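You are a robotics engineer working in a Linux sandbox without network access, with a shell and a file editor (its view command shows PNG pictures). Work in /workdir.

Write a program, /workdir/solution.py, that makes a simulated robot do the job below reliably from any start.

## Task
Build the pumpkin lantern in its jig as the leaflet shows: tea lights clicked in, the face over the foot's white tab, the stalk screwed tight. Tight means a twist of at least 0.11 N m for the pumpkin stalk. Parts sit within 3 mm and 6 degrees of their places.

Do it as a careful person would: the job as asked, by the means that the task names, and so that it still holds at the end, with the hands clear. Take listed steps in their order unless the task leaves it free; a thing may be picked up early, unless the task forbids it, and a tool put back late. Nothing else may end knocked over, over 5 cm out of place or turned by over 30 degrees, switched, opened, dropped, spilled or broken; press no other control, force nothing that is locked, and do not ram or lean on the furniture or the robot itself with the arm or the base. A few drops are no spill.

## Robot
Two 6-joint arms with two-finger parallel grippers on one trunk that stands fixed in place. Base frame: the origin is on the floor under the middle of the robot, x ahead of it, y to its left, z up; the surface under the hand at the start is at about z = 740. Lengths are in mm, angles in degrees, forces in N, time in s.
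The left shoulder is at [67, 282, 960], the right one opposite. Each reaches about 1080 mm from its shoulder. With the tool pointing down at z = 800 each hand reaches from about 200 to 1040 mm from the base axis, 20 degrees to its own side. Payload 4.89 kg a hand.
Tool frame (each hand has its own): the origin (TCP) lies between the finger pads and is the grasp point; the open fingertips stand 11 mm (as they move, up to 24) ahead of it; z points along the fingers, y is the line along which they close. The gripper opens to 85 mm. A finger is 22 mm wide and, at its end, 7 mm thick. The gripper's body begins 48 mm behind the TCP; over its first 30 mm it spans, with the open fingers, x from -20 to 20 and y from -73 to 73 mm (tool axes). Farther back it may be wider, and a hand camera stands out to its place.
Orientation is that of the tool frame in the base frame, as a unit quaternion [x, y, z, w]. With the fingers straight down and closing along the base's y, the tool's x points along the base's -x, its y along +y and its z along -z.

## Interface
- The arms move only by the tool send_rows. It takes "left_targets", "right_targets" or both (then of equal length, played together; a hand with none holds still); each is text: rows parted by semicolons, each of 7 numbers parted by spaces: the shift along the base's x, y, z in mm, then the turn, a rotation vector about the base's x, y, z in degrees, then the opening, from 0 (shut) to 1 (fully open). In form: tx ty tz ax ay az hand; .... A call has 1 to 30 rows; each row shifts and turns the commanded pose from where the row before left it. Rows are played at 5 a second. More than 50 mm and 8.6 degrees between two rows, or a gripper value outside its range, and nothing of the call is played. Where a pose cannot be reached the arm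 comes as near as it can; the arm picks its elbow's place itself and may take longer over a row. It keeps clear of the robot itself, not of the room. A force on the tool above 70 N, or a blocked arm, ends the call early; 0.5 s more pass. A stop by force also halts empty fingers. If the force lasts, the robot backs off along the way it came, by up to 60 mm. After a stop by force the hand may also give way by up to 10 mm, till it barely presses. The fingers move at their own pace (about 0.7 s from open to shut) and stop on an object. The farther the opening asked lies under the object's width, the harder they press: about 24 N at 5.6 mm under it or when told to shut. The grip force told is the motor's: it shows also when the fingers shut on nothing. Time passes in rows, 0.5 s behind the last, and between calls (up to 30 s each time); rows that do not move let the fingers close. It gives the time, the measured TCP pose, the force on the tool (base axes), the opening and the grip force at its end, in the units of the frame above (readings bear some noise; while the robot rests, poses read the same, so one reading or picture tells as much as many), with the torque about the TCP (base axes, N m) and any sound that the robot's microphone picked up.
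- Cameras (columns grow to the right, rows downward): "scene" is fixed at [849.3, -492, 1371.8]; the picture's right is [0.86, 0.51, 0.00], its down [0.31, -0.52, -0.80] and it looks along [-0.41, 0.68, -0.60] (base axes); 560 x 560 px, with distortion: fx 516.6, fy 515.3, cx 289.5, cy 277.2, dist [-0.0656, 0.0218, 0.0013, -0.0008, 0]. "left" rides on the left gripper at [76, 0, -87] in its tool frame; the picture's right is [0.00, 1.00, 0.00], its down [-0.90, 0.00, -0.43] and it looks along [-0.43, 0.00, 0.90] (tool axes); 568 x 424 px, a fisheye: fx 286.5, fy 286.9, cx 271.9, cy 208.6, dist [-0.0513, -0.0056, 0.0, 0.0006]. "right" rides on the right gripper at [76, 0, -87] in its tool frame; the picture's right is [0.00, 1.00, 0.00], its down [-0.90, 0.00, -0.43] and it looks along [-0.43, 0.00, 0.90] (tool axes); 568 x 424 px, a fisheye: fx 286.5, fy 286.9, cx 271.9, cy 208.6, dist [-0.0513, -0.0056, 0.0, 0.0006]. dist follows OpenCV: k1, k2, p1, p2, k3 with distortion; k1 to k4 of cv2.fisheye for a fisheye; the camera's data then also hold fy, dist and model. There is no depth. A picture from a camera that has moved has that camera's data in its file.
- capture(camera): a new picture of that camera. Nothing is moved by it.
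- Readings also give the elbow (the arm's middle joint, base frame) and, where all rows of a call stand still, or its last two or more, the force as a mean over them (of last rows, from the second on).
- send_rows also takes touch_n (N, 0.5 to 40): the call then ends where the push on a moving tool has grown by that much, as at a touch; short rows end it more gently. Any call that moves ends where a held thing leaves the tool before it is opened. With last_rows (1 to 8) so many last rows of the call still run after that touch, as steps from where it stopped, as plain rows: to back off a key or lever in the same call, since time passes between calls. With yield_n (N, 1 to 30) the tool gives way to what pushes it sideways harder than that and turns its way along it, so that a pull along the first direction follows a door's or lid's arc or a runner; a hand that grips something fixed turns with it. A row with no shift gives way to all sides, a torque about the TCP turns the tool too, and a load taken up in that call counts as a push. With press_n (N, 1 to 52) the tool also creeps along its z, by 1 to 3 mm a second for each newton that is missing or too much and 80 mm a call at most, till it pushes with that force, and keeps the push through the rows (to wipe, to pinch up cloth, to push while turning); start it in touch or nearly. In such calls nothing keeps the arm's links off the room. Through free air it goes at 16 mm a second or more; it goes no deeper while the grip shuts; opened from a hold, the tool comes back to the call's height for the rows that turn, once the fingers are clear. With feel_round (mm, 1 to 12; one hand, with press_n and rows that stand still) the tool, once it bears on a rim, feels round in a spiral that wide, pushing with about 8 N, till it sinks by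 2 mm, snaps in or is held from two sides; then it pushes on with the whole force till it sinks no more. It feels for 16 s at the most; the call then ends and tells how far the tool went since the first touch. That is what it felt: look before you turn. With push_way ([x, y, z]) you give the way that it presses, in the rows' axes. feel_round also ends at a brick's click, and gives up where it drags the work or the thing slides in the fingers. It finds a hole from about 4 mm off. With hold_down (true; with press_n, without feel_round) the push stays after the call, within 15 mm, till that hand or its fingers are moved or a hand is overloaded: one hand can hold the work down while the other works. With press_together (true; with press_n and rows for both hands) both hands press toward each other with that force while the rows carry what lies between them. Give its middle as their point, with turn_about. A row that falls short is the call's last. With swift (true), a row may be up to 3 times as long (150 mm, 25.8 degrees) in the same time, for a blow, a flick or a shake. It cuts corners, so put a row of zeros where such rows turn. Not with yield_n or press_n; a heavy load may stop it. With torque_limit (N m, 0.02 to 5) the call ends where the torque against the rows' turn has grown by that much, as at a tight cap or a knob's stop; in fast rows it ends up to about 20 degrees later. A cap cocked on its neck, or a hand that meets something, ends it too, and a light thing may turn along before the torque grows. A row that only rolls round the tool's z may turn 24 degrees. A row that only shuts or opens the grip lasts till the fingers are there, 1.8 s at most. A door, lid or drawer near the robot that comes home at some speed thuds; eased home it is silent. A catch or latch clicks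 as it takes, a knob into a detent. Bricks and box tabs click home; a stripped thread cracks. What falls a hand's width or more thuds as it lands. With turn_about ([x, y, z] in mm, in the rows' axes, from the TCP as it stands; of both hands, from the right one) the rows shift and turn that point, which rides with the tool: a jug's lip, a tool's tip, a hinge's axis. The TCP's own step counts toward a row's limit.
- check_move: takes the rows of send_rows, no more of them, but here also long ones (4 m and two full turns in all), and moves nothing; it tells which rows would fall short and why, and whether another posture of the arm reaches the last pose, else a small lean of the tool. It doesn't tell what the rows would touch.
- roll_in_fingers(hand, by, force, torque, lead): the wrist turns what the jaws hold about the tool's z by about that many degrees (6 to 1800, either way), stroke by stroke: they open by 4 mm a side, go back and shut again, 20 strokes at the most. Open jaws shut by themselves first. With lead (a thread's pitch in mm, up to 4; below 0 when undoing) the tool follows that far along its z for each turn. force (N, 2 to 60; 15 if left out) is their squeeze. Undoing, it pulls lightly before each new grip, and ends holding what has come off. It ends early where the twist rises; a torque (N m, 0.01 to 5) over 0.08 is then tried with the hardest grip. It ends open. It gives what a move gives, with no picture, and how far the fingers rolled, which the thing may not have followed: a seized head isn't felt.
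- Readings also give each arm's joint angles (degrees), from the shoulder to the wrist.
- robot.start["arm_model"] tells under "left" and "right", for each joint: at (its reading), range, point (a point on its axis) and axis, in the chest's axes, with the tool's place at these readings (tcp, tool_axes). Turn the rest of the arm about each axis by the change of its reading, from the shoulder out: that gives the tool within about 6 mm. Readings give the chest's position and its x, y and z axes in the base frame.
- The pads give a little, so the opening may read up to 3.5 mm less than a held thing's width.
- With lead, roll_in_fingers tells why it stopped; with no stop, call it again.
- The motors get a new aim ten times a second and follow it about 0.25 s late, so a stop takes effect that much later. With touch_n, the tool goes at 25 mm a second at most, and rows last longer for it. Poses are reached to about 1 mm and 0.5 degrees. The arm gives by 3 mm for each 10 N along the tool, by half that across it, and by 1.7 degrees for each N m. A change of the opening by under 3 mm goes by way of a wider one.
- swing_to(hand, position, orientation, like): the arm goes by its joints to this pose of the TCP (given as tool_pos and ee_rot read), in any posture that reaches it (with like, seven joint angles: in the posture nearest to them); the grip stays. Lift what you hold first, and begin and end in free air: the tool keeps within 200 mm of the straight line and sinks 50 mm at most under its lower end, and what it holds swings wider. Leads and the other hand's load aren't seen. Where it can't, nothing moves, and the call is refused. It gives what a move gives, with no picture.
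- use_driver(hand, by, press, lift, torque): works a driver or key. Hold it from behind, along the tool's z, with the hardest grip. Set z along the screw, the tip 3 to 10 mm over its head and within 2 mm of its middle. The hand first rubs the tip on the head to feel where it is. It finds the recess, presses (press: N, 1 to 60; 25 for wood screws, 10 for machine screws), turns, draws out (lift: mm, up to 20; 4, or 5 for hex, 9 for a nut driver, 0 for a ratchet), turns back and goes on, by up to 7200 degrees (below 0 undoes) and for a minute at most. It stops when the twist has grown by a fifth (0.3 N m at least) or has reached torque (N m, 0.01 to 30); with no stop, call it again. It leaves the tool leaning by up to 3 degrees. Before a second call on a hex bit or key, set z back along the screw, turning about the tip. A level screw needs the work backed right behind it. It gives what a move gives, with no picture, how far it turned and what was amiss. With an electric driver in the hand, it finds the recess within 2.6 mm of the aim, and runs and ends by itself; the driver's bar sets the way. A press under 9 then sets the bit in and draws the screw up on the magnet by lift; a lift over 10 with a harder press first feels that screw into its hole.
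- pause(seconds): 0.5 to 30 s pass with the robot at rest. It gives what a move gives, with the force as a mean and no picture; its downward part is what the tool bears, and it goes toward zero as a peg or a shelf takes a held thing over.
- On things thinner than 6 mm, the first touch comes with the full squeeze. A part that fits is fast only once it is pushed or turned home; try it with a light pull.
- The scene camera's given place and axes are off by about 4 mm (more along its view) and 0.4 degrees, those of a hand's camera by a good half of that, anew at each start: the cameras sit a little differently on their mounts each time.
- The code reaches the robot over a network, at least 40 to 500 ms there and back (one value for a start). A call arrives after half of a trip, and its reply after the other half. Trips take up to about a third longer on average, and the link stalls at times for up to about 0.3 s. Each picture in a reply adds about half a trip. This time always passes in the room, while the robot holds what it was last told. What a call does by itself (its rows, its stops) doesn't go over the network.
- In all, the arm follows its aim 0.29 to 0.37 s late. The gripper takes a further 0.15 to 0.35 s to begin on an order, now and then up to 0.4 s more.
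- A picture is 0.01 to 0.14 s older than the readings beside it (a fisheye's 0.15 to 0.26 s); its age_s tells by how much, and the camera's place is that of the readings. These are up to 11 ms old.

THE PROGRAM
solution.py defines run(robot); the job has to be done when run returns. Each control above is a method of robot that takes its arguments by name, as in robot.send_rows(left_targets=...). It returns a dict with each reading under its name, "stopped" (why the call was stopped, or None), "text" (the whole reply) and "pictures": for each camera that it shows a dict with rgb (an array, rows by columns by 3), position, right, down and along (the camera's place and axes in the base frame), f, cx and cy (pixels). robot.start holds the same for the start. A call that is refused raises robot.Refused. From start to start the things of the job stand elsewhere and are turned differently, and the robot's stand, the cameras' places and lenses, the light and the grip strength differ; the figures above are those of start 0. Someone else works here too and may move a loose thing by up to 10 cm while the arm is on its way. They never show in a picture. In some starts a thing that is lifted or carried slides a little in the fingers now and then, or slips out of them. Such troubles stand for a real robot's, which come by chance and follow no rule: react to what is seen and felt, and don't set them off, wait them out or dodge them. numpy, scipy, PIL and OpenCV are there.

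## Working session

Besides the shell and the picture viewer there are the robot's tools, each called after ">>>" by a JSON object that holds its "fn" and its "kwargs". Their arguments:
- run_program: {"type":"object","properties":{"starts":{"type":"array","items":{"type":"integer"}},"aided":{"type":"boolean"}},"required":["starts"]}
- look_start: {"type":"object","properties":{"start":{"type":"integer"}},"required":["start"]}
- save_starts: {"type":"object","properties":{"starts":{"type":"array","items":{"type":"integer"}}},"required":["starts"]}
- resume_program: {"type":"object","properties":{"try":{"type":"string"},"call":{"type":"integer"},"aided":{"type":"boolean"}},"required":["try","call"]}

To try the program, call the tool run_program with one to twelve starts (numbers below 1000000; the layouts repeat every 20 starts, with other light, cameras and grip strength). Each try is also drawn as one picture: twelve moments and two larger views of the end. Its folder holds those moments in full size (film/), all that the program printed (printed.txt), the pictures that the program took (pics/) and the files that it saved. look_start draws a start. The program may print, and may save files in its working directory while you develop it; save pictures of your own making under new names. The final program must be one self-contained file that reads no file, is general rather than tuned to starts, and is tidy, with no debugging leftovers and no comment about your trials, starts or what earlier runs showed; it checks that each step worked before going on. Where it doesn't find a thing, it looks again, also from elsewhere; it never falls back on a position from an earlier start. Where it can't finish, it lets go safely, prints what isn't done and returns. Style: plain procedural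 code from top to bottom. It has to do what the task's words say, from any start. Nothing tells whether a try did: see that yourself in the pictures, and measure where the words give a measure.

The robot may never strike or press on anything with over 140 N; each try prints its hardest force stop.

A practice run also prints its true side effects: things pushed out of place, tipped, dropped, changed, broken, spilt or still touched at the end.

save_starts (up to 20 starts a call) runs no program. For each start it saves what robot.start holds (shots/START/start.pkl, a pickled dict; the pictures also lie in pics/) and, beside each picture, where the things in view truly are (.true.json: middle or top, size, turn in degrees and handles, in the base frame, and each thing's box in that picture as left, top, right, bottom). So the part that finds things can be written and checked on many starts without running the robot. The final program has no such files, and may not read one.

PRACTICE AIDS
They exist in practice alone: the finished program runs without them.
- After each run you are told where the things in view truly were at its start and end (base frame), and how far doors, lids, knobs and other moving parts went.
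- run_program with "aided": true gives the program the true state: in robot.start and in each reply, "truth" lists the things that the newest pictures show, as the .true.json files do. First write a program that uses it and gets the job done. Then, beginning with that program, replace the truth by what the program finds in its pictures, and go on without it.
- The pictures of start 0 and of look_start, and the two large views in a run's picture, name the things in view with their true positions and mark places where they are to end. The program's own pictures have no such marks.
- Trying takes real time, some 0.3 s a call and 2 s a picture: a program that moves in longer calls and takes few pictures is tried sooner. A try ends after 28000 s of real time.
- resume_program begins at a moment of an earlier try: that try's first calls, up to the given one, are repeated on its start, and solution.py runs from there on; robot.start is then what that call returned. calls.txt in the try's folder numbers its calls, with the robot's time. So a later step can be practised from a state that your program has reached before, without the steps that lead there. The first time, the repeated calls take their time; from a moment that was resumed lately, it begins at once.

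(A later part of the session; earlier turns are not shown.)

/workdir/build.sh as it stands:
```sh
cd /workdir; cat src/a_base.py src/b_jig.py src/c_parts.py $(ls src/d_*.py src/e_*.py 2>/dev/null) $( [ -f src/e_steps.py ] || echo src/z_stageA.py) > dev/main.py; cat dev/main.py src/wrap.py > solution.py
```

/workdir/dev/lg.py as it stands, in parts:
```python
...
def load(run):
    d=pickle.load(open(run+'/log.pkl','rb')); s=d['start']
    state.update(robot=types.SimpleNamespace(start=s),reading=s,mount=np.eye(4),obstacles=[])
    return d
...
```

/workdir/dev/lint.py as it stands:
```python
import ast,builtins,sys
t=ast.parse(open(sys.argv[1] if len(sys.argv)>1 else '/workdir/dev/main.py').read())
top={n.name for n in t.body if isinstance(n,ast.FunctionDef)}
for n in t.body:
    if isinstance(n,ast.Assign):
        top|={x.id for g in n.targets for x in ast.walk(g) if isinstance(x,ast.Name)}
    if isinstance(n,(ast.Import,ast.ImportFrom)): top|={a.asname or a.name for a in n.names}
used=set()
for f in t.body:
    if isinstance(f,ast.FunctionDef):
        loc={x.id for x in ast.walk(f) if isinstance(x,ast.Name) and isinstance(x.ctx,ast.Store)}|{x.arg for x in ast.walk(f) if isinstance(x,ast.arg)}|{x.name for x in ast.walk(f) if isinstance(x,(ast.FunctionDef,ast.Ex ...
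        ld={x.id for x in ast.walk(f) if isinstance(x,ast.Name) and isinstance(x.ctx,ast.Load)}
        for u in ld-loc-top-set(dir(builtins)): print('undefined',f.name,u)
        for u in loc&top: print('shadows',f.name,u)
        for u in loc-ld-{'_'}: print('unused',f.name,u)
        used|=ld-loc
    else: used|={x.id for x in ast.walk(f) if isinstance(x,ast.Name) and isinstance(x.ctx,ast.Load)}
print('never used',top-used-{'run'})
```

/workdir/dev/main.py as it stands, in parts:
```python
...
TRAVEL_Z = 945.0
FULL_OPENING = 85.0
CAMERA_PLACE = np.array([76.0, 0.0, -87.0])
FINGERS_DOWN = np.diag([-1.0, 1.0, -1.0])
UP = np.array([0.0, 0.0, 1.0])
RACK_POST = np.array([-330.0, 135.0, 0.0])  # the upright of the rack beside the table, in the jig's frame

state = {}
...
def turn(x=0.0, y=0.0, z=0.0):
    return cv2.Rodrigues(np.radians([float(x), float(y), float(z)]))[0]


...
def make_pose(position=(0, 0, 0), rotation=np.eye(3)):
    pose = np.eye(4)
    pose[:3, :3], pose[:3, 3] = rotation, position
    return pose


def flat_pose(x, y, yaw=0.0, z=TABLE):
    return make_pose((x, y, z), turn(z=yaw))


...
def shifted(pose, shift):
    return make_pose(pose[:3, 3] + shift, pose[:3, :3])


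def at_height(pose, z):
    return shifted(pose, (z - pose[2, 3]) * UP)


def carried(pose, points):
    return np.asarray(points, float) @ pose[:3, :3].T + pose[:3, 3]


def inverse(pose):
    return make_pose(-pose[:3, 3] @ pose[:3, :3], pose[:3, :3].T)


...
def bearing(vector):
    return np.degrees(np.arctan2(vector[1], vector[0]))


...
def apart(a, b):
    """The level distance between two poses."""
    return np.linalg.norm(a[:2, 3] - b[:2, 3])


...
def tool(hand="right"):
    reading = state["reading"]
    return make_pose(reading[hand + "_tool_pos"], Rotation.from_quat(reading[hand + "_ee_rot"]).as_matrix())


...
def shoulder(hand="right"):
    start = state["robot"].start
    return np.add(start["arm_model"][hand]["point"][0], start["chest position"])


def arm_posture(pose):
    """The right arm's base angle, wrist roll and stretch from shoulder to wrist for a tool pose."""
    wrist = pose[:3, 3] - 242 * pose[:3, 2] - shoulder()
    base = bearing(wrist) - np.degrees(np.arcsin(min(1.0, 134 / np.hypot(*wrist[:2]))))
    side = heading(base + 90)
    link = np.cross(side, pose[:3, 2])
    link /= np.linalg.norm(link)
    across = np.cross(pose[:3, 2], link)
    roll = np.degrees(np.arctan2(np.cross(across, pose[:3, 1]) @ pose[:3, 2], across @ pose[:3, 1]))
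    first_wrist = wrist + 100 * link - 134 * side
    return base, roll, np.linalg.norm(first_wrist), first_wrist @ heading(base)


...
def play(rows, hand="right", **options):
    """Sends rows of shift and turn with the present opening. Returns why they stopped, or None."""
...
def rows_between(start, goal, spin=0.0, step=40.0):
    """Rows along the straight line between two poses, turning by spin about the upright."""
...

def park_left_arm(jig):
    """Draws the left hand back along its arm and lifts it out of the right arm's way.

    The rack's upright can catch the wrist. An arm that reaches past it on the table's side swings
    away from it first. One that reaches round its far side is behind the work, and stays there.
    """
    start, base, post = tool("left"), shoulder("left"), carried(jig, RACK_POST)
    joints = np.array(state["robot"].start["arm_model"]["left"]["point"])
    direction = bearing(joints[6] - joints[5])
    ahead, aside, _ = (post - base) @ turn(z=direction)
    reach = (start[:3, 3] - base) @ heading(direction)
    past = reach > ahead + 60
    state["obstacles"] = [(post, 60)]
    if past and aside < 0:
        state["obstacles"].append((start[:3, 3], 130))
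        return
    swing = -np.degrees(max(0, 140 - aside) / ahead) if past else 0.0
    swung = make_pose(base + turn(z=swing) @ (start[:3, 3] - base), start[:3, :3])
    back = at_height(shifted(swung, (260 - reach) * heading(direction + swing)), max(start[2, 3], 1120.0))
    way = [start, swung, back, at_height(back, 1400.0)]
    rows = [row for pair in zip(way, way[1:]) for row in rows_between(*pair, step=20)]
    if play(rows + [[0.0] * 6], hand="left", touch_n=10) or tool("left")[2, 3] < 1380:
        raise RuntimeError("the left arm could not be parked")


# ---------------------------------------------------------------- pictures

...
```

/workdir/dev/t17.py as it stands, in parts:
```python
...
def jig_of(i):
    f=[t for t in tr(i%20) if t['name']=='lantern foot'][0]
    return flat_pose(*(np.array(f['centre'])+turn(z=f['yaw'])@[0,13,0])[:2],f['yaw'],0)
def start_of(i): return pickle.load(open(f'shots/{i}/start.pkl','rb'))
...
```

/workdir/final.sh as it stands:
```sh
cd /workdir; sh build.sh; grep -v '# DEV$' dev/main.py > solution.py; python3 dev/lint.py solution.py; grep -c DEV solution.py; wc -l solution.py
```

```bash
cd /workdir && python3 - <<'EOF'
import re
s=open('src/a_base.py').read()
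a=s.index('def park_left_arm'); b=s.index('# ---------------------------------------------------------------- pictures')
new='''def left_arm_frame(hand):
    """The frame at the left shoulder whose x runs along the forearm; the hand is off to its right."""
    offset = hand[:3, 3] - shoulder("left")
    direction = bearing(offset) + np.degrees(np.arcsin(WRIST_OFFSET / np.hypot(*offset[:2])))
    return make_pose(shoulder("left"), turn(z=direction))


def way_to_park(start, post, room):
    """Poses that take the left hand that far from the rack's upright, back along its arm and up.

    None if the arm reaches round the upright's far side: then it is behind the work, and can stay.
    """
    frame = left_arm_frame(start)
    ahead, aside, _ = (post - start[:3, 3]) @ frame[:3, :3]
    if ahead > -60:
        gap = np.array([max(ahead, 0), aside, 0])
        clear = shifted(start, frame[:3, :3] @ gap * min(0, 1 - room / np.linalg.norm(gap)))
    elif aside > WRIST_OFFSET:
        swing = np.degrees(min(0, aside - WRIST_OFFSET - room) / apart(frame, make_pose(post)))
        clear = make_pose(frame[:3, 3] + turn(z=swing) @ (start[:3, 3] - frame[:3, 3]), start[:3, :3])
    else:
        return None
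    back = make_pose(carried(left_arm_frame(clear), (260, -WRIST_OFFSET, 0)), start[:3, :3])
    return [start, clear, at_height(back, max(start[2, 3], 1120.0)), at_height(back, 1400.0)]


def park_left_arm(jig):
    """Takes the left arm out of the right arm's way, with more room if it touches something."""
    post = carried(jig, RACK_POST)
    state["obstacles"] = [(post, 60)]
    for room in (140, 170, 200):
        way = way_to_park(tool("left"), post, room)
        if way is None:
            state["obstacles"].append((tool("left")[:3, 3], 130))
            return
        rows = [row for pair in zip(way, way[1:]) for row in rows_between(*pair, step=20)]
        if not play(rows + [[0.0] * 6], hand="left", touch_n=10) and tool("left")[2, 3] > 1380:
            return
    raise RuntimeError("the left arm could not be parked")


'''
s=s[:a]+new+s[b:]
s=s.replace('min(1.0, 134 / np.hypot','min(1.0, WRIST_OFFSET / np.hypot').replace('100 * link - 134 * side','100 * link - WRIST_OFFSET * side')
s=s.replace('FULL_OPENING = 85.0\n','FULL_OPENING = 85.0\nWRIST_OFFSET = 134.0\n').replace('[-330.0, 135.0, 0.0]','[-334.0, 135.0, 0.0]')
open('src/a_base.py','w').write(s)
EOF
sh build.sh; cat > dev/t26.py <<'EOF'
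import pickle,sys,glob,json,numpy as np
sys.path.insert(0,'dev')
import main as M
def body(p):
    """sample discs (x,y,r) of the left arm in plan"""
    f=M.left_arm_frame(p); h=p[:3,3]; R=f[:3,:3]
    d=[(*h[:2],42)]+[(h[0]+x,h[1]+y,r) for x,y,r in [(0,55,20),(0,-55,20),(10,65,10),(-10,65,10),(10,-65,10),(-10,-65,10),(45,10,10),(45,-10,10),(-85,0,14),(-60,0,14)]]
    for u,v,r in [(15,0,42),(-50,0,42),(-100,-15,42),(-100,0,42),(-100,50,42),(-100,100,42),(-100,134,42),(-100,160,42)]+[(-100-k,134,42) for k in range(30,360,30)]:
        d.append((*(h+R@(u,v,0))[:2],r))
    return np.array(d)
def clearance(p,jig):
    d=body(p); q=M.carried(M.inverse(jig),np.c_[d[:,:2],0*d[:,0]])[:,:2]-(-335,135)
    return (np.linalg.norm(np.maximum(abs(q)-17.5,0),axis=1)-d[:,2]).min()
def along(way,jig):
    return [clearance(M.make_pose(a[:3,3]*(1-t)+b[:3,3]*t),jig) for a,b in zip(way[:2],way[1:3]) for t in np.linspace(0,1,40)]
rng=np.random.default_rng(0); jigs=[];hands=[]
for f in sorted(glob.glob('shots/*/start.pkl')):
    s=pickle.load(open(f,'rb')); hands.append(s['left_tool_pos'])
class R: start=s
M.state.update(robot=R,reading=s)
jigs=[M.flat_pose(x,y,a) for x,y,a in [(597,152,-45),(633,46,-45),(597,10,-45),(530,85,-90),(633,117,-45),(597,81,-45),(480,-265,-90),(668,152,-45),(480,-315,-90),(480,35,-90)]]
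hands=np.array(hands); print(hands.min(0),hands.max(0))
n=0;bad=[];hook=0
for k in range(6000):
    jig=jigs[k%10]; post=M.carried(jig,M.RACK_POST)+np.append(rng.normal(0,4,2),0)
    p=M.make_pose(np.append(post[:2]+rng.uniform(-300,300,2),1050),M.FINGERS_DOWN)
    if p[0,3]<330 or p[0,3]>720 or clearance(p,jig)<3: continue
    n+=1; way=M.way_to_park(p,post,140)
    if way is None: hook+=1; continue
    c=along(way,jig)
    if min(c)<2: bad.append((round(c[0]),round(min(c)),int(np.argmin(c)),np.round((post-p[:3,3])@M.left_arm_frame(p)[:3,:3])[:2].tolist()))
print(n,hook,len(bad)); print(bad[:30])
EOF
OMP_NUM_THREADS=1 python3 dev/t26.py
```

```text
[349.8 -87.4 986.1] [ 727.9  402.3 1095.3]
2745 968 8
[(6, -5, 39, [-32.0, 108.0]), (5, -6, 39, [-38.0, 92.0]), (5, -4, 39, [-23.0, 103.0]), (3, -10, 39, [-27.0, 97.0]), (6, -12, 39, [-31.0, 81.0]), (8, -6, 39, [-21.0, 96.0]), (9, -2, 39, [-31.0, 103.0]), (4, -17, 39, [-25.0, 68.0])]
```

```bash
cd /workdir && sed -i 's/gap = np.array(\[max(ahead, 0), aside, 0\])/gap = np.array([abs(ahead), aside, 0])/' src/a_base.py && sh build.sh && OMP_NUM_THREADS=1 python3 dev/t26.py; cat dev/t25.py | head -40
```

```text
[349.8 -87.4 986.1] [ 727.9  402.3 1095.3]
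2745 968 0
[]
from t17 import *
R=[]
for i in sorted(int(x) for x in os.listdir('shots') if x.isdigit()):
    s=start_of(i); J=jig_of(i); state.update(robot=types.SimpleNamespace(start=s),reading=s,mount=np.eye(4)); row=[]
    for n in ('scene','right','left'):
        v=make_view(s['pictures'][n]); sc,g=match_jig(v,(650,0),600,4)
        if sc<0.55: continue
        sc2,jig=match_jig(v,g[:2,3],160,2)
        if jig is None: continue
        Q=[jig@flat_pose(0,0,y,0) for y in (0,90,180,270)]; cs=[tab_contrast(v,q) for q in Q]; k=np.argmax(cs)
        ok=apart(Q[k],J)<25 and abs(wrapped(yaw_of(Q[k])-yaw_of(J)))<8
        row.append((n[0],round(sc,2),round(sc2,2),round(float(cs[k]),2),round(apart(Q[k],J)),round(wrapped(yaw_of(Q[k])-yaw_of(J))),bool(ok)))
    R+=row
    good=[r for r in row if r[1]>0.65 and r[2]>0.7 and r[3]>0.4]
    near=np.linalg.norm(carried(inverse(J),s['left_tool_pos'])[:2])
    if not good or not all(r[-1] for r in good) or near<150: print(i,round(near),row)
print('wrong ones',sorted([r for r in R if not r[-1]],key=lambda r:-min(r[2]-0.7,r[3]-0.4))[:8])
print('err',np.percentile([r[4] for r in R if r[-1]],[50,95,100]))
```

```bash
cd /workdir
cat > dev/t27.py <<'EOF'
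from t17 import *
import main as M
out=[]
for i in sorted(int(x) for x in os.listdir('shots') if x.isdigit()):
    s=start_of(i); J=jig_of(i); M.state.update(robot=types.SimpleNamespace(start=s),reading=s)
    p=M.tool('left'); post=M.carried(J,M.RACK_POST); u,v,_=(post-p[:3,3])@M.left_arm_frame(p)[:3,:3]
    w=M.way_to_park(p,post,140)
    if w is None or M.apart(w[0],w[1])>1: out.append((i,round(u),round(v),None if w is None else round(M.apart(w[0],w[1]))))
print(out)
EOF
cd dev && OMP_NUM_THREADS=1 python3 t27.py 2>&1 | tail -5 || true; head -20 t17.py
```

```text
Traceback (most recent call last):
  File "/workdir/dev/t27.py", line 4, in <module>
    for i in sorted(int(x) for x in os.listdir('shots') if x.isdigit()):
                                    ~~~~~~~~~~^^^^^^^^^
FileNotFoundError: [Errno 2] No such file or directory: 'shots'
from lg import *
import json,os
np.set_printoptions(precision=0,suppress=True,linewidth=220)
def tr(i): return [t for f in glob.glob(f'shots/{i}/**/*.true.json',recursive=True) for t in (lambda j: j if isinstance(j,list) else j.get('things',[]))(json.load(open(f)))]
def jig_of(i):
    f=[t for t in tr(i%20) if t['name']=='lantern foot'][0]
    return flat_pose(*(np.array(f['centre'])+turn(z=f['yaw'])@[0,13,0])[:2],f['yaw'],0)
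def start_of(i): return pickle.load(open(f'shots/{i}/start.pkl','rb'))
if __name__=='__main__':
    for i in range(20):
        J=jig_of(i); print(i,J[:2,3],round(yaw_of(J)),'base in jig',inverse(J)[:2,3],[carried(inverse(J),t['centre']).tolist() and np.round(carried(inverse(J),t['centre'])).tolist() for t in tr(i) if t['name']=='house side'][:1])
    ims=[]
    for i,c in ((145,'left'),(125,'left'),(149,'left'),(15,'left'),(147,'left'),(143,'left'),(0,'scene'),(3,'scene'),(15,'scene')):
        s=start_of(i); v=make_view(s['pictures'][c]); J=jig_of(i); im=v['rgb'].copy()
        for z in range(0,1500,40):
            p=carried(J,(-330,135,z)); q=carried(inverse(v['pose']),p)
            if q[2]>0: cv2.circle(im,tuple(np.round(project(v,p)).astype(int)),2,(0,255,0) if z%200 else (255,0,0),-1)
        o=np.zeros((560,568,3),np.float32); o[:im.shape[0],:im.shape[1]]=im; ims.append(o[:424] if c=='left' else o[:424])
    sheet(ims,3)
```

```bash
cd /workdir && OMP_NUM_THREADS=1 python3 dev/t27.py; sh build.sh
```

```text
[(4, 48, 119, 12), (8, 7, 99, 40), (10, 6, 98, 42), (13, 61, 107, 17), (15, -270, 47, None), (28, 15, 88, 50), (113, 53, 117, 12), (118, -62, 235, 45), (125, -155, 234, 54), (139, 49, 81, 45), (143, 35, 125, 10), (145, -214, 212, 93), (147, -247, 63, None), (149, -76, 263, 13), (153, 64, 103, 19), (166, -238, 55, None), (167, -251, 22, None), (175, -234, 55, None), (184, 42, 126, 7), (185, -94, 253, 26), (187, 16, 125, 14), (210, 27, 64, 70)]
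```

>>> {"fn": "run_program", "kwargs": {"starts": [210,118,153,187,175,212,213,214,215,216,217,218], "aided": false}}

```text
start 210: the program ran to its end; ended at 587 s after 278 calls; force stops 0; side effects: none; picture: runs/029_start210/film.png
truly, at the start (base frame, mm): pumpkin shell middle [430.0, -116.0, 786.0], turned 47.0 degrees; pumpkin lid middle [276.0, -147.0, 748.0], turned 133.0 degrees; leaf collar middle [559.0, -506.0, 744.0], turned -11.0 degrees; tea light middle [597.0, -363.0, 759.0], turned 153.0 degrees; tea light middle [327.0, -421.0, 759.0], turned 113.0 degrees; pumpkin stalk middle [262.0, -315.0, 756.0], turned -68.0 degrees; ball of twine middle [584.0, -87.0, 776.0], turned -85.0 degrees; lantern foot middle [467.0, -315.0, 811.0], turned -90.0 degrees; ball of twine middle [665.0, 280.0, 1067.0], turned -130.0 degrees; house side middle [435.0, -740.0, 779.0], turned -90.0 degrees; ghost middle [360.0, -740.0, 778.0], turned -90.0 degrees; door gable middle [510.0, -740.0, 811.0], turned -90.0 degrees; slotted block middle [435.0, -740.0, 748.0], turned -90.0 degrees; leaflet middle [755.0, -317.0, 873.0], turned -87.0 degrees
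truly, at the end (base frame, mm): pumpkin shell middle [479.0, -315.0, 800.0], turned -91.0 degrees; pumpkin lid middle [479.0, -315.0, 848.0], turned -1.0 degrees; leaf collar middle [482.0, -315.0, 860.0], turned -18.0 degrees; tea light middle [480.0, -290.0, 775.0], turned -120.0 degrees; tea light middle [480.0, -340.0, 775.0], turned 102.0 degrees; pumpkin stalk middle [374.0, -168.0, 752.0], turned 148.0 degrees; lantern foot middle [467.0, -315.0, 811.0], turned -90.0 degrees; leaflet middle [755.0, -317.0, 873.0], turned -87.0 degrees; door gable middle [510.0, -740.0, 811.0], turned -90.0 degrees; house side middle [435.0, -740.0, 779.0], turned -90.0 degrees; ghost middle [360.0, -740.0, 778.0], turned -90.0 degrees; slotted block middle [435.0, -740.0, 748.0], turned -90.0 degrees
The stalk is not where it was; looking around. | The stalk is not where it was; looking around. | Stopped: the stalk was not found standing on the table. Not done: stalk.
wall 784 cpu 28 sim 587 calls 278 pics 57

start 118: the program ran to its end; ended at 727 s after 294 calls; force stops 0; side effects: none; picture: runs/029_start118/film.png
truly, at the start (base frame, mm): pumpkin shell middle [501.0, 184.0, 786.0], turned -103.0 degrees; pumpkin lid middle [583.0, -61.0, 748.0], turned -89.0 degrees; leaf collar middle [686.0, -209.0, 744.0], turned -105.0 degrees; tea light middle [734.0, -126.0, 759.0], turned -17.0 degrees; tea light middle [790.0, -39.0, 759.0], turned -133.0 degrees; pumpkin stalk middle [789.0, 167.0, 756.0], turned 102.0 degrees; ball of twine middle [638.0, 299.0, 776.0], turned -45.0 degrees; lantern foot middle [659.0, 72.0, 811.0], turned -45.0 degrees; ghost middle [884.0, -304.0, 778.0], turned -45.0 degrees; house side middle [937.0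, -251.0, 779.0], turned -45.0 degrees; leaflet middle [860.0, 313.0, 873.0], turned -41.0 degrees; slotted block middle [937.0, -251.0, 748.0], turned -45.0 degrees; door gable middle [990.0, -198.0, 811.0], turned -45.0 degrees
truly, at the end (base frame, mm): pumpkin shell middle [668.0, 82.0, 800.0], turned -44.0 degrees; pumpkin lid middle [668.0, 82.0, 848.0], turned -14.0 degrees; leaf collar middle [671.0, 83.0, 860.0], turned 28.0 degrees; tea light middle [686.0, 64.0, 775.0], turned -86.0 degrees; pumpkin stalk middle [668.0, 81.0, 881.0], turned -97.0 degrees; lantern foot middle [659.0, 72.0, 811.0], turned -44.0 degrees; ball of twine middle [638.0, 299.0, 776.0], turned -45.0 degrees; leaflet middle [860.0, 313.0, 873.0], turned -41.0 degrees
The stalk is not where it was; looking around. | The lantern is built.
wall 1070 cpu 28 sim 726 calls 294 pics 52

start 153: the program ran to its end; ended at 661 s after 238 calls; force stops 0; side effects: none; picture: runs/029_start153/film.png
truly, at the start (base frame, mm): pumpkin shell middle [531.0, 235.0, 786.0], turned 59.0 degrees; pumpkin lid middle [599.0, -108.0, 748.0], turned 155.0 degrees; leaf collar middle [696.0, -155.0, 744.0], turned -72.0 degrees; tea light middle [555.0, -3.0, 759.0], turned 46.0 degrees; tea light middle [477.0, 82.0, 759.0], turned 125.0 degrees; pumpkin stalk middle [775.0, -51.0, 756.0], turned -81.0 degrees; ball of twine middle [639.0, 334.0, 776.0], turned -57.0 degrees; lantern foot middle [659.0, 72.0, 811.0], turned -45.0 degrees
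truly, at the end (base frame, mm): pumpkin shell middle [668.0, 80.0, 800.0], turned -44.0 degrees; pumpkin lid middle [669.0, 81.0, 848.0], turned -146.0 degrees; leaf collar middle [671.0, 80.0, 860.0], turned -46.0 degrees; tea light middle [686.0, 64.0, 775.0], turned -57.0 degrees; tea light middle [650.0, 99.0, 775.0], turned -140.0 degrees; pumpkin stalk middle [668.0, 81.0, 881.0], turned 21.0 degrees; lantern foot middle [659.0, 72.0, 811.0], turned -44.0 degrees; leaflet middle [916.0, 192.0, 873.0], turned -51.0 degrees; ball of twine middle [639.0, 334.0, 776.0], turned -57.0 degrees
The lantern is built.
wall 961 cpu 24 sim 660 calls 238 pics 43

start 187: the program ran to its end; ended at 640 s after 272 calls; force stops 0; side effects: none; picture: runs/029_start187/film.png
truly, at the start (base frame, mm): pumpkin shell middle [463.0, 131.0, 786.0], turned -10.0 degrees; pumpkin lid middle [685.0, -121.0, 748.0], turned -7.0 degrees; leaf collar middle [758.0, 71.0, 744.0], turned 4.0 degrees; tea light middle [768.0, -160.0, 759.0], turned -113.0 degrees; tea light middle [609.0, -229.0, 759.0], turned 55.0 degrees; pumpkin stalk middle [812.0, -60.0, 756.0], turned 42.0 degrees; ball of twine middle [545.0, 246.0, 776.0], turned -81.0 degrees; lantern foot middle [588.0, 1.0, 811.0], turned -45.0 degrees; ghost middle [813.0, -375.0, 778.0], turned -45.0 degrees; leaflet middle [799.0, 247.0, 873.0], turned -46.0 degrees; house side middle [866.0, -322.0, 779.0], turned -45.0 degrees; door gable middle [919.0, -269.0, 811.0], turned -45.0 degrees; slotted block middle [866.0, -322.0, 748.0], turned -45.0 degrees
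truly, at the end (base frame, mm): pumpkin shell middle [597.0, 10.0, 800.0], turned -44.0 degrees; pumpkin lid middle [598.0, 11.0, 848.0], turned -63.0 degrees; leaf collar middle [600.0, 9.0, 860.0], turned -43.0 degrees; tea light middle [615.0, -7.0, 775.0], turned -10.0 degrees; pumpkin stalk middle [598.0, 11.0, 881.0], turned 175.0 degrees; lantern foot middle [588.0, 1.0, 811.0], turned -44.0 degrees; ball of twine middle [545.0, 246.0, 776.0], turned -81.0 degrees
The lantern is built.
wall 949 cpu 24 sim 640 calls 272 pics 44

start 175: the program ran to its end; ended at 593 s after 238 calls; force stops 0; side effects: none; picture: runs/029_start175/film.png
truly, at the start (base frame, mm): pumpkin shell middle [376.0, -11.0, 786.0], turned 126.0 degrees; pumpkin lid middle [606.0, -158.0, 748.0], turned 154.0 degrees; leaf collar middle [729.0, -84.0, 744.0], turned -93.0 degrees; tea light middle [614.0, -289.0, 759.0], turned -18.0 degrees; tea light middle [761.0, 16.0, 759.0], turned 8.0 degrees; pumpkin stalk middle [718.0, -173.0, 756.0], turned -116.0 degrees; leaflet middle [816.0, 216.0, 873.0], turned -49.0 degrees; ghost middle [813.0, -375.0, 778.0], turned -45.0 degrees; house side middle [866.0, -322.0, 779.0], turned -45.0 degrees; ball of twine middle [501.0, 210.0, 776.0], turned -21.0 degrees; slotted block middle [866.0, -322.0, 748.0], turned -45.0 degrees; door gable middle [919.0, -269.0, 811.0], turned -45.0 degrees; house roof middle [916.0, -548.0, 789.0], turned -45.0 degrees; lantern foot middle [588.0, 1.0, 811.0], turned -45.0 degrees
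truly, at the end (base frame, mm): pumpkin shell middle [598.0, 11.0, 800.0], turned -45.0 degrees; pumpkin lid middle [598.0, 11.0, 848.0], turned 57.0 degrees; leaf collar middle [596.0, 8.0, 860.0], turned -117.0 degrees; tea light middle [580.0, 28.0, 775.0], turned 46.0 degrees; tea light middle [615.0, -7.0, 775.0], turned 152.0 degrees; pumpkin stalk middle [598.0, 10.0, 881.0], turned 31.0 degrees; leaflet middle [816.0, 216.0, 873.0], turned -49.0 degrees; ball of twine middle [501.0, 210.0, 776.0], turned -21.0 degrees; lantern foot middle [588.0, 1.0, 811.0], turned -44.0 degrees
The lantern is built.
wall 916 cpu 24 sim 593 calls 238 pics 43

start 212: the program ran to its end; ended at 769 s after 315 calls; force stops 0; side effects: none; picture: runs/029_start212/film.png
truly, at the start (base frame, mm): pumpkin shell middle [463.0, 131.0, 786.0], turned -10.0 degrees; pumpkin lid middle [341.0, -50.0, 748.0], turned -41.0 degrees; leaf collar middle [437.0, -76.0, 744.0], turned 92.0 degrees; tea light middle [784.0, -33.0, 759.0], turned 115.0 degrees; tea light middle [566.0, -157.0, 759.0], turned 150.0 degrees; pumpkin stalk middle [716.0, -108.0, 756.0], turned -87.0 degrees; ball of twine middle [520.0, 251.0, 776.0], turned -45.0 degrees; lantern foot middle [588.0, 1.0, 811.0], turned -45.0 degrees; ball of twine middle [308.0, 562.0, 1067.0], turned -85.0 degrees
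truly, at the end (base frame, mm): pumpkin shell middle [598.0, 10.0, 800.0], turned -45.0 degrees; pumpkin lid middle [598.0, 10.0, 848.0], turned 163.0 degrees; leaf collar middle [598.0, 14.0, 860.0], turned 100.0 degrees; tea light middle [615.0, -7.0, 775.0], turned -17.0 degrees; tea light middle [580.0, 28.0, 775.0], turned -31.0 degrees; pumpkin stalk middle [598.0, 11.0, 881.0], turned -5.0 degrees; lantern foot middle [589.0, 1.0, 811.0], turned -44.0 degrees; ball of twine middle [520.0, 251.0, 776.0], turned -45.0 degrees; leaflet middle [774.0, 239.0, 873.0], turned -39.0 degrees
The shell is not where it was; looking around. | The shell slipped out of the fingers. | The shell is not where it was; looking around. | The lantern is built.
wall 1091 cpu 26 sim 769 calls 315 pics 55

start 213: the program ran to its end; ended at 623 s after 258 calls; force stops 0; side effects: none; picture: runs/029_start213/film.png
truly, at the start (base frame, mm): pumpkin shell middle [531.0, 235.0, 786.0], turned 59.0 degrees; pumpkin lid middle [599.0, -108.0, 748.0], turned 155.0 degrees; leaf collar middle [696.0, -155.0, 744.0], turned -72.0 degrees; tea light middle [555.0, -3.0, 759.0], turned 46.0 degrees; tea light middle [477.0, 82.0, 759.0], turned 125.0 degrees; pumpkin stalk middle [775.0, -51.0, 756.0], turned -81.0 degrees; ball of twine middle [639.0, 334.0, 776.0], turned -57.0 degrees; lantern foot middle [659.0, 72.0, 811.0], turned -45.0 degrees
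truly, at the end (base frame, mm): pumpkin shell middle [668.0, 80.0, 800.0], turned -45.0 degrees; pumpkin lid middle [668.0, 81.0, 848.0], turned -64.0 degrees; leaf collar middle [667.0, 79.0, 860.0], turned -116.0 degrees; tea light middle [650.0, 99.0, 775.0], turned 114.0 degrees; tea light middle [686.0, 64.0, 775.0], turned 40.0 degrees; pumpkin stalk middle [668.0, 81.0, 881.0], turned 18.0 degrees; lantern foot middle [659.0, 72.0, 811.0], turned -44.0 degrees; leaflet middle [916.0, 192.0, 873.0], turned -51.0 degrees; ball of twine middle [639.0, 334.0, 776.0], turned -57.0 degrees
The lantern is built.
wall 971 cpu 25 sim 623 calls 258 pics 48

start 214: the program ran to its end; ended at 606 s after 250 calls; force stops 0; side effects: none; picture: runs/029_start214/film.png
truly, at the start (base frame, mm): pumpkin shell middle [480.0, 164.0, 786.0], turned -177.0 degrees; pumpkin lid middle [364.0, 57.0, 748.0], turned -68.0 degrees; leaf collar middle [700.0, -73.0, 744.0], turned -125.0 degrees; tea light middle [595.0, -114.0, 759.0], turned -152.0 degrees; tea light middle [394.0, -27.0, 759.0], turned 18.0 degrees; pumpkin stalk middle [857.0, -117.0, 756.0], turned -73.0 degrees; ball of twine middle [582.0, 317.0, 776.0], turned -44.0 degrees; lantern foot middle [624.0, 37.0, 811.0], turned -45.0 degrees; ghost middle [849.0, -339.0, 778.0], turned -45.0 degrees; house side middle [902.0, -286.0, 779.0], turned -45.0 degrees; door gable middle [955.0, -233.0, 811.0], turned -45.0 degrees; slotted block middle [902.0, -286.0, 748.0], turned -45.0 degrees
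truly, at the end (base frame, mm): pumpkin shell middle [632.0, 46.0, 800.0], turned -45.0 degrees; pumpkin lid middle [632.0, 45.0, 848.0], turned 154.0 degrees; leaf collar middle [630.0, 46.0, 860.0], turned 171.0 degrees; tea light middle [615.0, 64.0, 775.0], turned 20.0 degrees; tea light middle [650.0, 29.0, 775.0], turned -27.0 degrees; pumpkin stalk middle [633.0, 46.0, 881.0], turned 68.0 degrees; lantern foot middle [623.0, 37.0, 811.0], turned -45.0 degrees; leaflet middle [862.0, 180.0, 873.0], turned -55.0 degrees; ball of twine middle [582.0, 317.0, 776.0], turned -44.0 degrees
The lantern is built.
wall 900 cpu 24 sim 606 calls 250 pics 44

start 215: the program ran to its end; ended at 722 s after 285 calls; force stops 0; side effects: none; picture: runs/029_start215/film.png
truly, at the start (base frame, mm): pumpkin shell middle [376.0, -11.0, 786.0], turned 126.0 degrees; pumpkin lid middle [606.0, -158.0, 748.0], turned 154.0 degrees; leaf collar middle [729.0, -84.0, 744.0], turned -93.0 degrees; tea light middle [614.0, -289.0, 759.0], turned -18.0 degrees; tea light middle [761.0, 16.0, 759.0], turned 8.0 degrees; pumpkin stalk middle [718.0, -173.0, 756.0], turned -116.0 degrees; ball of twine middle [501.0, 210.0, 776.0], turned -21.0 degrees; lantern foot middle [588.0, 1.0, 811.0], turned -45.0 degrees; ghost middle [813.0, -375.0, 778.0], turned -45.0 degrees; house side middle [866.0, -322.0, 779.0], turned -45.0 degrees; door gable middle [919.0, -269.0, 811.0], turned -45.0 degrees; slotted block middle [866.0, -322.0, 748.0], turned -45.0 degrees
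truly, at the end (base frame, mm): pumpkin shell middle [597.0, 10.0, 800.0], turned -46.0 degrees; pumpkin lid middle [597.0, 10.0, 848.0], turned 136.0 degrees; leaf collar middle [596.0, 8.0, 860.0], turned -116.0 degrees; tea light middle [615.0, -7.0, 775.0], turned -134.0 degrees; tea light middle [580.0, 28.0, 775.0], turned 163.0 degrees; pumpkin stalk middle [598.0, 10.0, 881.0], turned 28.0 degrees; lantern foot middle [589.0, 1.0, 811.0], turned -45.0 degrees; ball of twine middle [501.0, 210.0, 776.0], turned -21.0 degrees; leaflet middle [816.0, 216.0, 873.0], turned -49.0 degrees
The lantern is built.
wall 1069 cpu 24 sim 722 calls 285 pics 46

start 216: the program ran to its end; ended at 433 s after 226 calls; force stops 0; side effects: none; picture: runs/029_start216/film.png
truly, at the start (base frame, mm): pumpkin shell middle [422.0, 172.0, 786.0], turned -154.0 degrees; pumpkin lid middle [434.0, -66.0, 748.0], turned -142.0 degrees; leaf collar middle [861.0, 5.0, 744.0], turned 37.0 degrees; tea light middle [755.0, -196.0, 759.0], turned 38.0 degrees; tea light middle [548.0, -82.0, 759.0], turned -9.0 degrees; pumpkin stalk middle [648.0, -46.0, 756.0], turned -172.0 degrees; ball of twine middle [521.0, 317.0, 776.0], turned -23.0 degrees; ghost middle [813.0, -304.0, 778.0], turned -45.0 degrees; lantern foot middle [588.0, 72.0, 811.0], turned -45.0 degrees; house side middle [866.0, -251.0, 779.0], turned -45.0 degrees; slotted block middle [866.0, -251.0, 748.0], turned -45.0 degrees; door gable middle [919.0, -198.0, 811.0], turned -45.0 degrees; house roof middle [916.0, -477.0, 789.0], turned -45.0 degrees
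truly, at the end (base frame, mm): pumpkin shell middle [597.0, 82.0, 800.0], turned -46.0 degrees; pumpkin lid middle [596.0, 81.0, 848.0], turned -23.0 degrees; leaf collar middle [860.0, 14.0, 744.0], turned -34.0 degrees; tea light middle [579.0, 99.0, 775.0], turned 66.0 degrees; tea light middle [615.0, 64.0, 775.0], turned -18.0 degrees; pumpkin stalk middle [648.0, -46.0, 756.0], turned -172.0 degrees; lantern foot middle [588.0, 72.0, 811.0], turned -45.0 degrees; leaflet middle [853.0, 263.0, 873.0], turned -48.0 degrees; door gable middle [919.0, -198.0, 811.0], turned -45.0 degrees; house side middle [866.0, -251.0, 779.0], turned -45.0 degrees; ghost middle [813.0, -304.0, 778.0], turned -45.0 degrees; slotted block middle [866.0, -251.0, 748.0], turned -45.0 degrees; ball of twine middle [521.0, 317.0, 776.0], turned -23.0 degrees
The collar slipped out of the fingers. | The collar is not where it was; looking around. | Stopped: the collar was not found standing on the table. Not done: collar, stalk.
wall 608 cpu 24 sim 432 calls 226 pics 48

start 217: the program ran to its end; ended at 835 s after 307 calls; force stops 0; side effects: none; picture: runs/029_start217/film.png
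truly, at the start (base frame, mm): pumpkin shell middle [499.0, 308.0, 786.0], turned -10.0 degrees; pumpkin lid middle [698.0, -18.0, 748.0], turned -65.0 degrees; leaf collar middle [584.0, -67.0, 744.0], turned -109.0 degrees; tea light middle [924.0, 72.0, 759.0], turned 45.0 degrees; tea light middle [431.0, 157.0, 759.0], turned 63.0 degrees; pumpkin stalk middle [792.0, 155.0, 756.0], turned 28.0 degrees; ball of twine middle [551.0, 439.0, 776.0], turned -47.0 degrees; lantern foot middle [624.0, 178.0, 811.0], turned -45.0 degrees; ghost middle [849.0, -198.0, 778.0], turned -45.0 degrees
truly, at the end (base frame, mm): pumpkin shell middle [633.0, 187.0, 800.0], turned -47.0 degrees; pumpkin lid middle [633.0, 188.0, 848.0], turned -58.0 degrees; leaf collar middle [633.0, 191.0, 860.0], turned 100.0 degrees; tea light middle [651.0, 170.0, 775.0], turned -86.0 degrees; tea light middle [615.0, 205.0, 775.0], turned 90.0 degrees; pumpkin stalk middle [633.0, 187.0, 881.0], turned 66.0 degrees; lantern foot middle [624.0, 178.0, 811.0], turned -44.0 degrees; ball of twine middle [551.0, 439.0, 776.0], turned -47.0 degrees
The tea light is not where it was; looking around. | The lantern is built.
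wall 1127 cpu 28 sim 835 calls 307 pics 56

start 218: the program ran to its end; ended at 642 s after 272 calls; force stops 0; side effects: none; picture: runs/029_start218/film.png
truly, at the start (base frame, mm): pumpkin shell middle [501.0, 184.0, 786.0], turned -103.0 degrees; pumpkin lid middle [583.0, -61.0, 748.0], turned -89.0 degrees; leaf collar middle [686.0, -209.0, 744.0], turned -105.0 degrees; tea light middle [734.0, -126.0, 759.0], turned -17.0 degrees; tea light middle [790.0, -39.0, 759.0], turned -133.0 degrees; pumpkin stalk middle [789.0, 167.0, 756.0], turned 102.0 degrees; ball of twine middle [638.0, 299.0, 776.0], turned -45.0 degrees; lantern foot middle [659.0, 72.0, 811.0], turned -45.0 degrees; ghost middle [884.0, -304.0, 778.0], turned -45.0 degrees; house side middle [937.0, -251.0, 779.0], turned -45.0 degrees; ball of twine middle [378.0, 633.0, 1067.0], turned -85.0 degrees; leaflet middle [860.0, 313.0, 873.0], turned -41.0 degrees; slotted block middle [937.0, -251.0, 748.0], turned -45.0 degrees; door gable middle [990.0, -198.0, 811.0], turned -45.0 degrees
truly, at the end (base frame, mm): pumpkin shell middle [668.0, 81.0, 800.0], turned -44.0 degrees; pumpkin lid middle [668.0, 81.0, 848.0], turned -2.0 degrees; leaf collar middle [670.0, 83.0, 860.0], turned 28.0 degrees; tea light middle [686.0, 64.0, 775.0], turned -87.0 degrees; tea light middle [650.0, 99.0, 775.0], turned -65.0 degrees; pumpkin stalk middle [668.0, 82.0, 881.0], turned -162.0 degrees; lantern foot middle [659.0, 72.0, 811.0], turned -45.0 degrees; ball of twine middle [638.0, 299.0, 776.0], turned -45.0 degrees; leaflet middle [860.0, 313.0, 873.0], turned -41.0 degrees
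The lantern is built.
wall 939 cpu 26 sim 642 calls 272 pics 47
```

```bash
cd /workdir
OMP_NUM_THREADS=1 python3 dev/st.py 'runs/029_*'; sed -n '/^stalk t/,$p' runs/029_start210/out.txt; echo; sed -n '/^collar t/,$p' runs/029_start216/out.txt; cat dev/lg.py
```

```text
tart118 sta c8 fetch h0.13 - | sta? c11 fetch - | sta sit(2.4,0.87,0.0)   
tart153 tea hold0.56 | tea h0.66 | she dn5.5 | col hold0.50   
tart175 tea h0.68 | she sit(2.6,0.98,-0.3)   
tart187 lid L3 | sta sit(2.3,0.85,0.0)   
tart210 tea c4 | col hold0.47 | sta c7 fetch h0.16 - | sta? c8 fetch h0.65 - | sta? -  {'thud, thud'} 
tart212 she h0.16 - | she? SLIP - | she? sit(0.5,0.98,-4.1) | lid c3 | sta sit(2.3,0.81,0.0)  {'thud'} 
tart213 tea h0.62 | lid hold0.19 dn9.0 -   
tart214 col hold0.54   
tart215 tea h0.67 | she dn6.4 sit(0.7,0.98,-6.0) | col L8   
tart216 she sit(1.9,1.0,4.2) | col c5 fetch SLIP - | col? -   
tart217 tea c8 fetch - | tea dn1.8 | tea h0.12 - | tea? c6 | she dn4.3 | col hold0.57 | sta c7 fetch - | sta sit(2.4,0.91,0.0)   
tart218 she sit(2.1,0.99,1.1) | col h0.69 | sta c9 fetch -   
stalk t 412.9
   cand stalk [ 260.8 -314.8] 1.0 1.0 0.99
   grasp stalk cost 7.22 yaw -122 direct False
   hover [ 264.06 -312.34] 0.16
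stalk t 435.7
The stalk is not where it was; looking around.
   cand stalk [ 231.8 -389.6] 1.0 0.98 0.93
   grasp stalk cost 7.8 yaw 170 direct False
   hover [ 232.84 -390.15] 0.65
   gripped [-0.36 -0.46  0.16] 0.37 w 24.8 [ 3.99 -0.47 34.85]
stalk t 533.3
The stalk is not where it was; looking around.
   cand stalk [ 372.1 -170.1] 0.9 0.49 0.96
   cand stalk [ 371.3 -170.2] 0.96 0.34 1.0
   cand stalk [ 351.2 -744.7] 0.88 0.42 0.39
Stopped: the stalk was not found standing on the table. Not done: stalk.

collar t 353.4
   cand collar [859.    3.3] 0.9 1.0 1.0
   grasp collar cost 5.05 yaw 28 direct False
   hover [859.33   3.36] 0.74
   gripped [-0.52  0.12  0.07] 0.6 w 21.5 [ 3.95  0.07 27.82]
The collar slipped out of the fingers.
collar t 384.4
The collar is not where it was; looking around.
   cand collar [859.3  16. ] 0.96 0.69 1.0
   cand collar [859.9  17. ] 0.98 0.67 1.0
   cand collar [750.8 395.9] 0.97 0.5 0.16
Stopped: the collar was not found standing on the table. Not done: collar, stalk.
from main import *
import pickle, types, glob, sys, time
def load(run):
    d=pickle.load(open(run+'/log.pkl','rb')); s=d['start']
    state.update(robot=types.SimpleNamespace(start=s),reading=s,mount=np.eye(4),obstacles=[])
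    return d
def view_of(l,mount=None):
    state['reading']=l['r']; state['mount']=l['mount'] if mount is None else mount
    v=hand_view(l['pic']); v['truth']=l['truth']; v['tag']=l['tag']; v['n']=l['n']; return v
def truths(views):
    T={}
    for v in views:
        for t in v['truth'] or []: T[(t['name'],tuple(t['centre']))]=t
    return list(T.values())
def sheet(ims,cols=3,name='dev/a.png'):
    ims=[np.clip(i,0,255).astype(np.uint8) for i in ims]
    ims=[np.dstack([i]*3) if i.ndim==2 else i for i in ims]
    while len(ims)%cols: ims.append(np.zeros_like(ims[0]))
    cv2.imwrite(name,np.vstack([np.hstack(ims[i:i+cols]) for i in range(0,len(ims),cols)])[:,:,::-1])
def masked(v):
    im=v['rgb'].copy(); im[v['valid']==0]=im[v['valid']==0]*0.6+[0,60,100]; return im
def surveyed(run):
    d=load(run); V=[view_of(l,np.eye(4)) for l in d['log'] if 'find_jig' in l['tag'] or 'survey' in l['tag']][:7]
    T=truths(V); f=[t for t in T if t['name']=='lantern foot'][0]
    P=np.array(f['centre'])+turn(z=f['yaw'])@[0,13,0]
    foot=calibrate(flat_pose(P[0],P[1],f['yaw']),V)
    return V,T,foot
TN={'tea light':'tea light','shell':'pumpkin shell','lid':'pumpkin lid','collar':'leaf collar','stalk':'pumpkin stalk'}
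HT={'tea light':38,'shell':93,'lid':15,'collar':9,'stalk':32}
def crop(v,items,size=420,pad=14):
    U=[]
    for outline,pose in items:
        M=inverse(v['pose'])@pose; U.append(lens(v,carried(M,outline(inverse(M)[:3,3])[:,:3])))
    A=np.vstack(U); c=(A.min(0)+A.max(0))/2; w=(A.max(0)-A.min(0)).max()/2+pad; k=size/2/w
    im=cv2.warpAffine(v['rgb'],np.array([[k,0,size/2-k*c[0]],[0,k,size/2-k*c[1]]]),(size,size),flags=cv2.INTER_CUBIC)
    for u,col in zip(U,[(0,0,255),(0,255,0),(255,0,255)]):
        for p in u: cv2.circle(im,tuple(np.round((p-c)*k+size/2).astype(int)),1,col,-1)
    return im
def hist(run):
    d=load(run)
    for i,l in enumerate(d['log']): print(i,l['n'],l['tag'],l['r']['t'],l['r']['right_tool_pos'],l['r']['right_gripper_width'])
```

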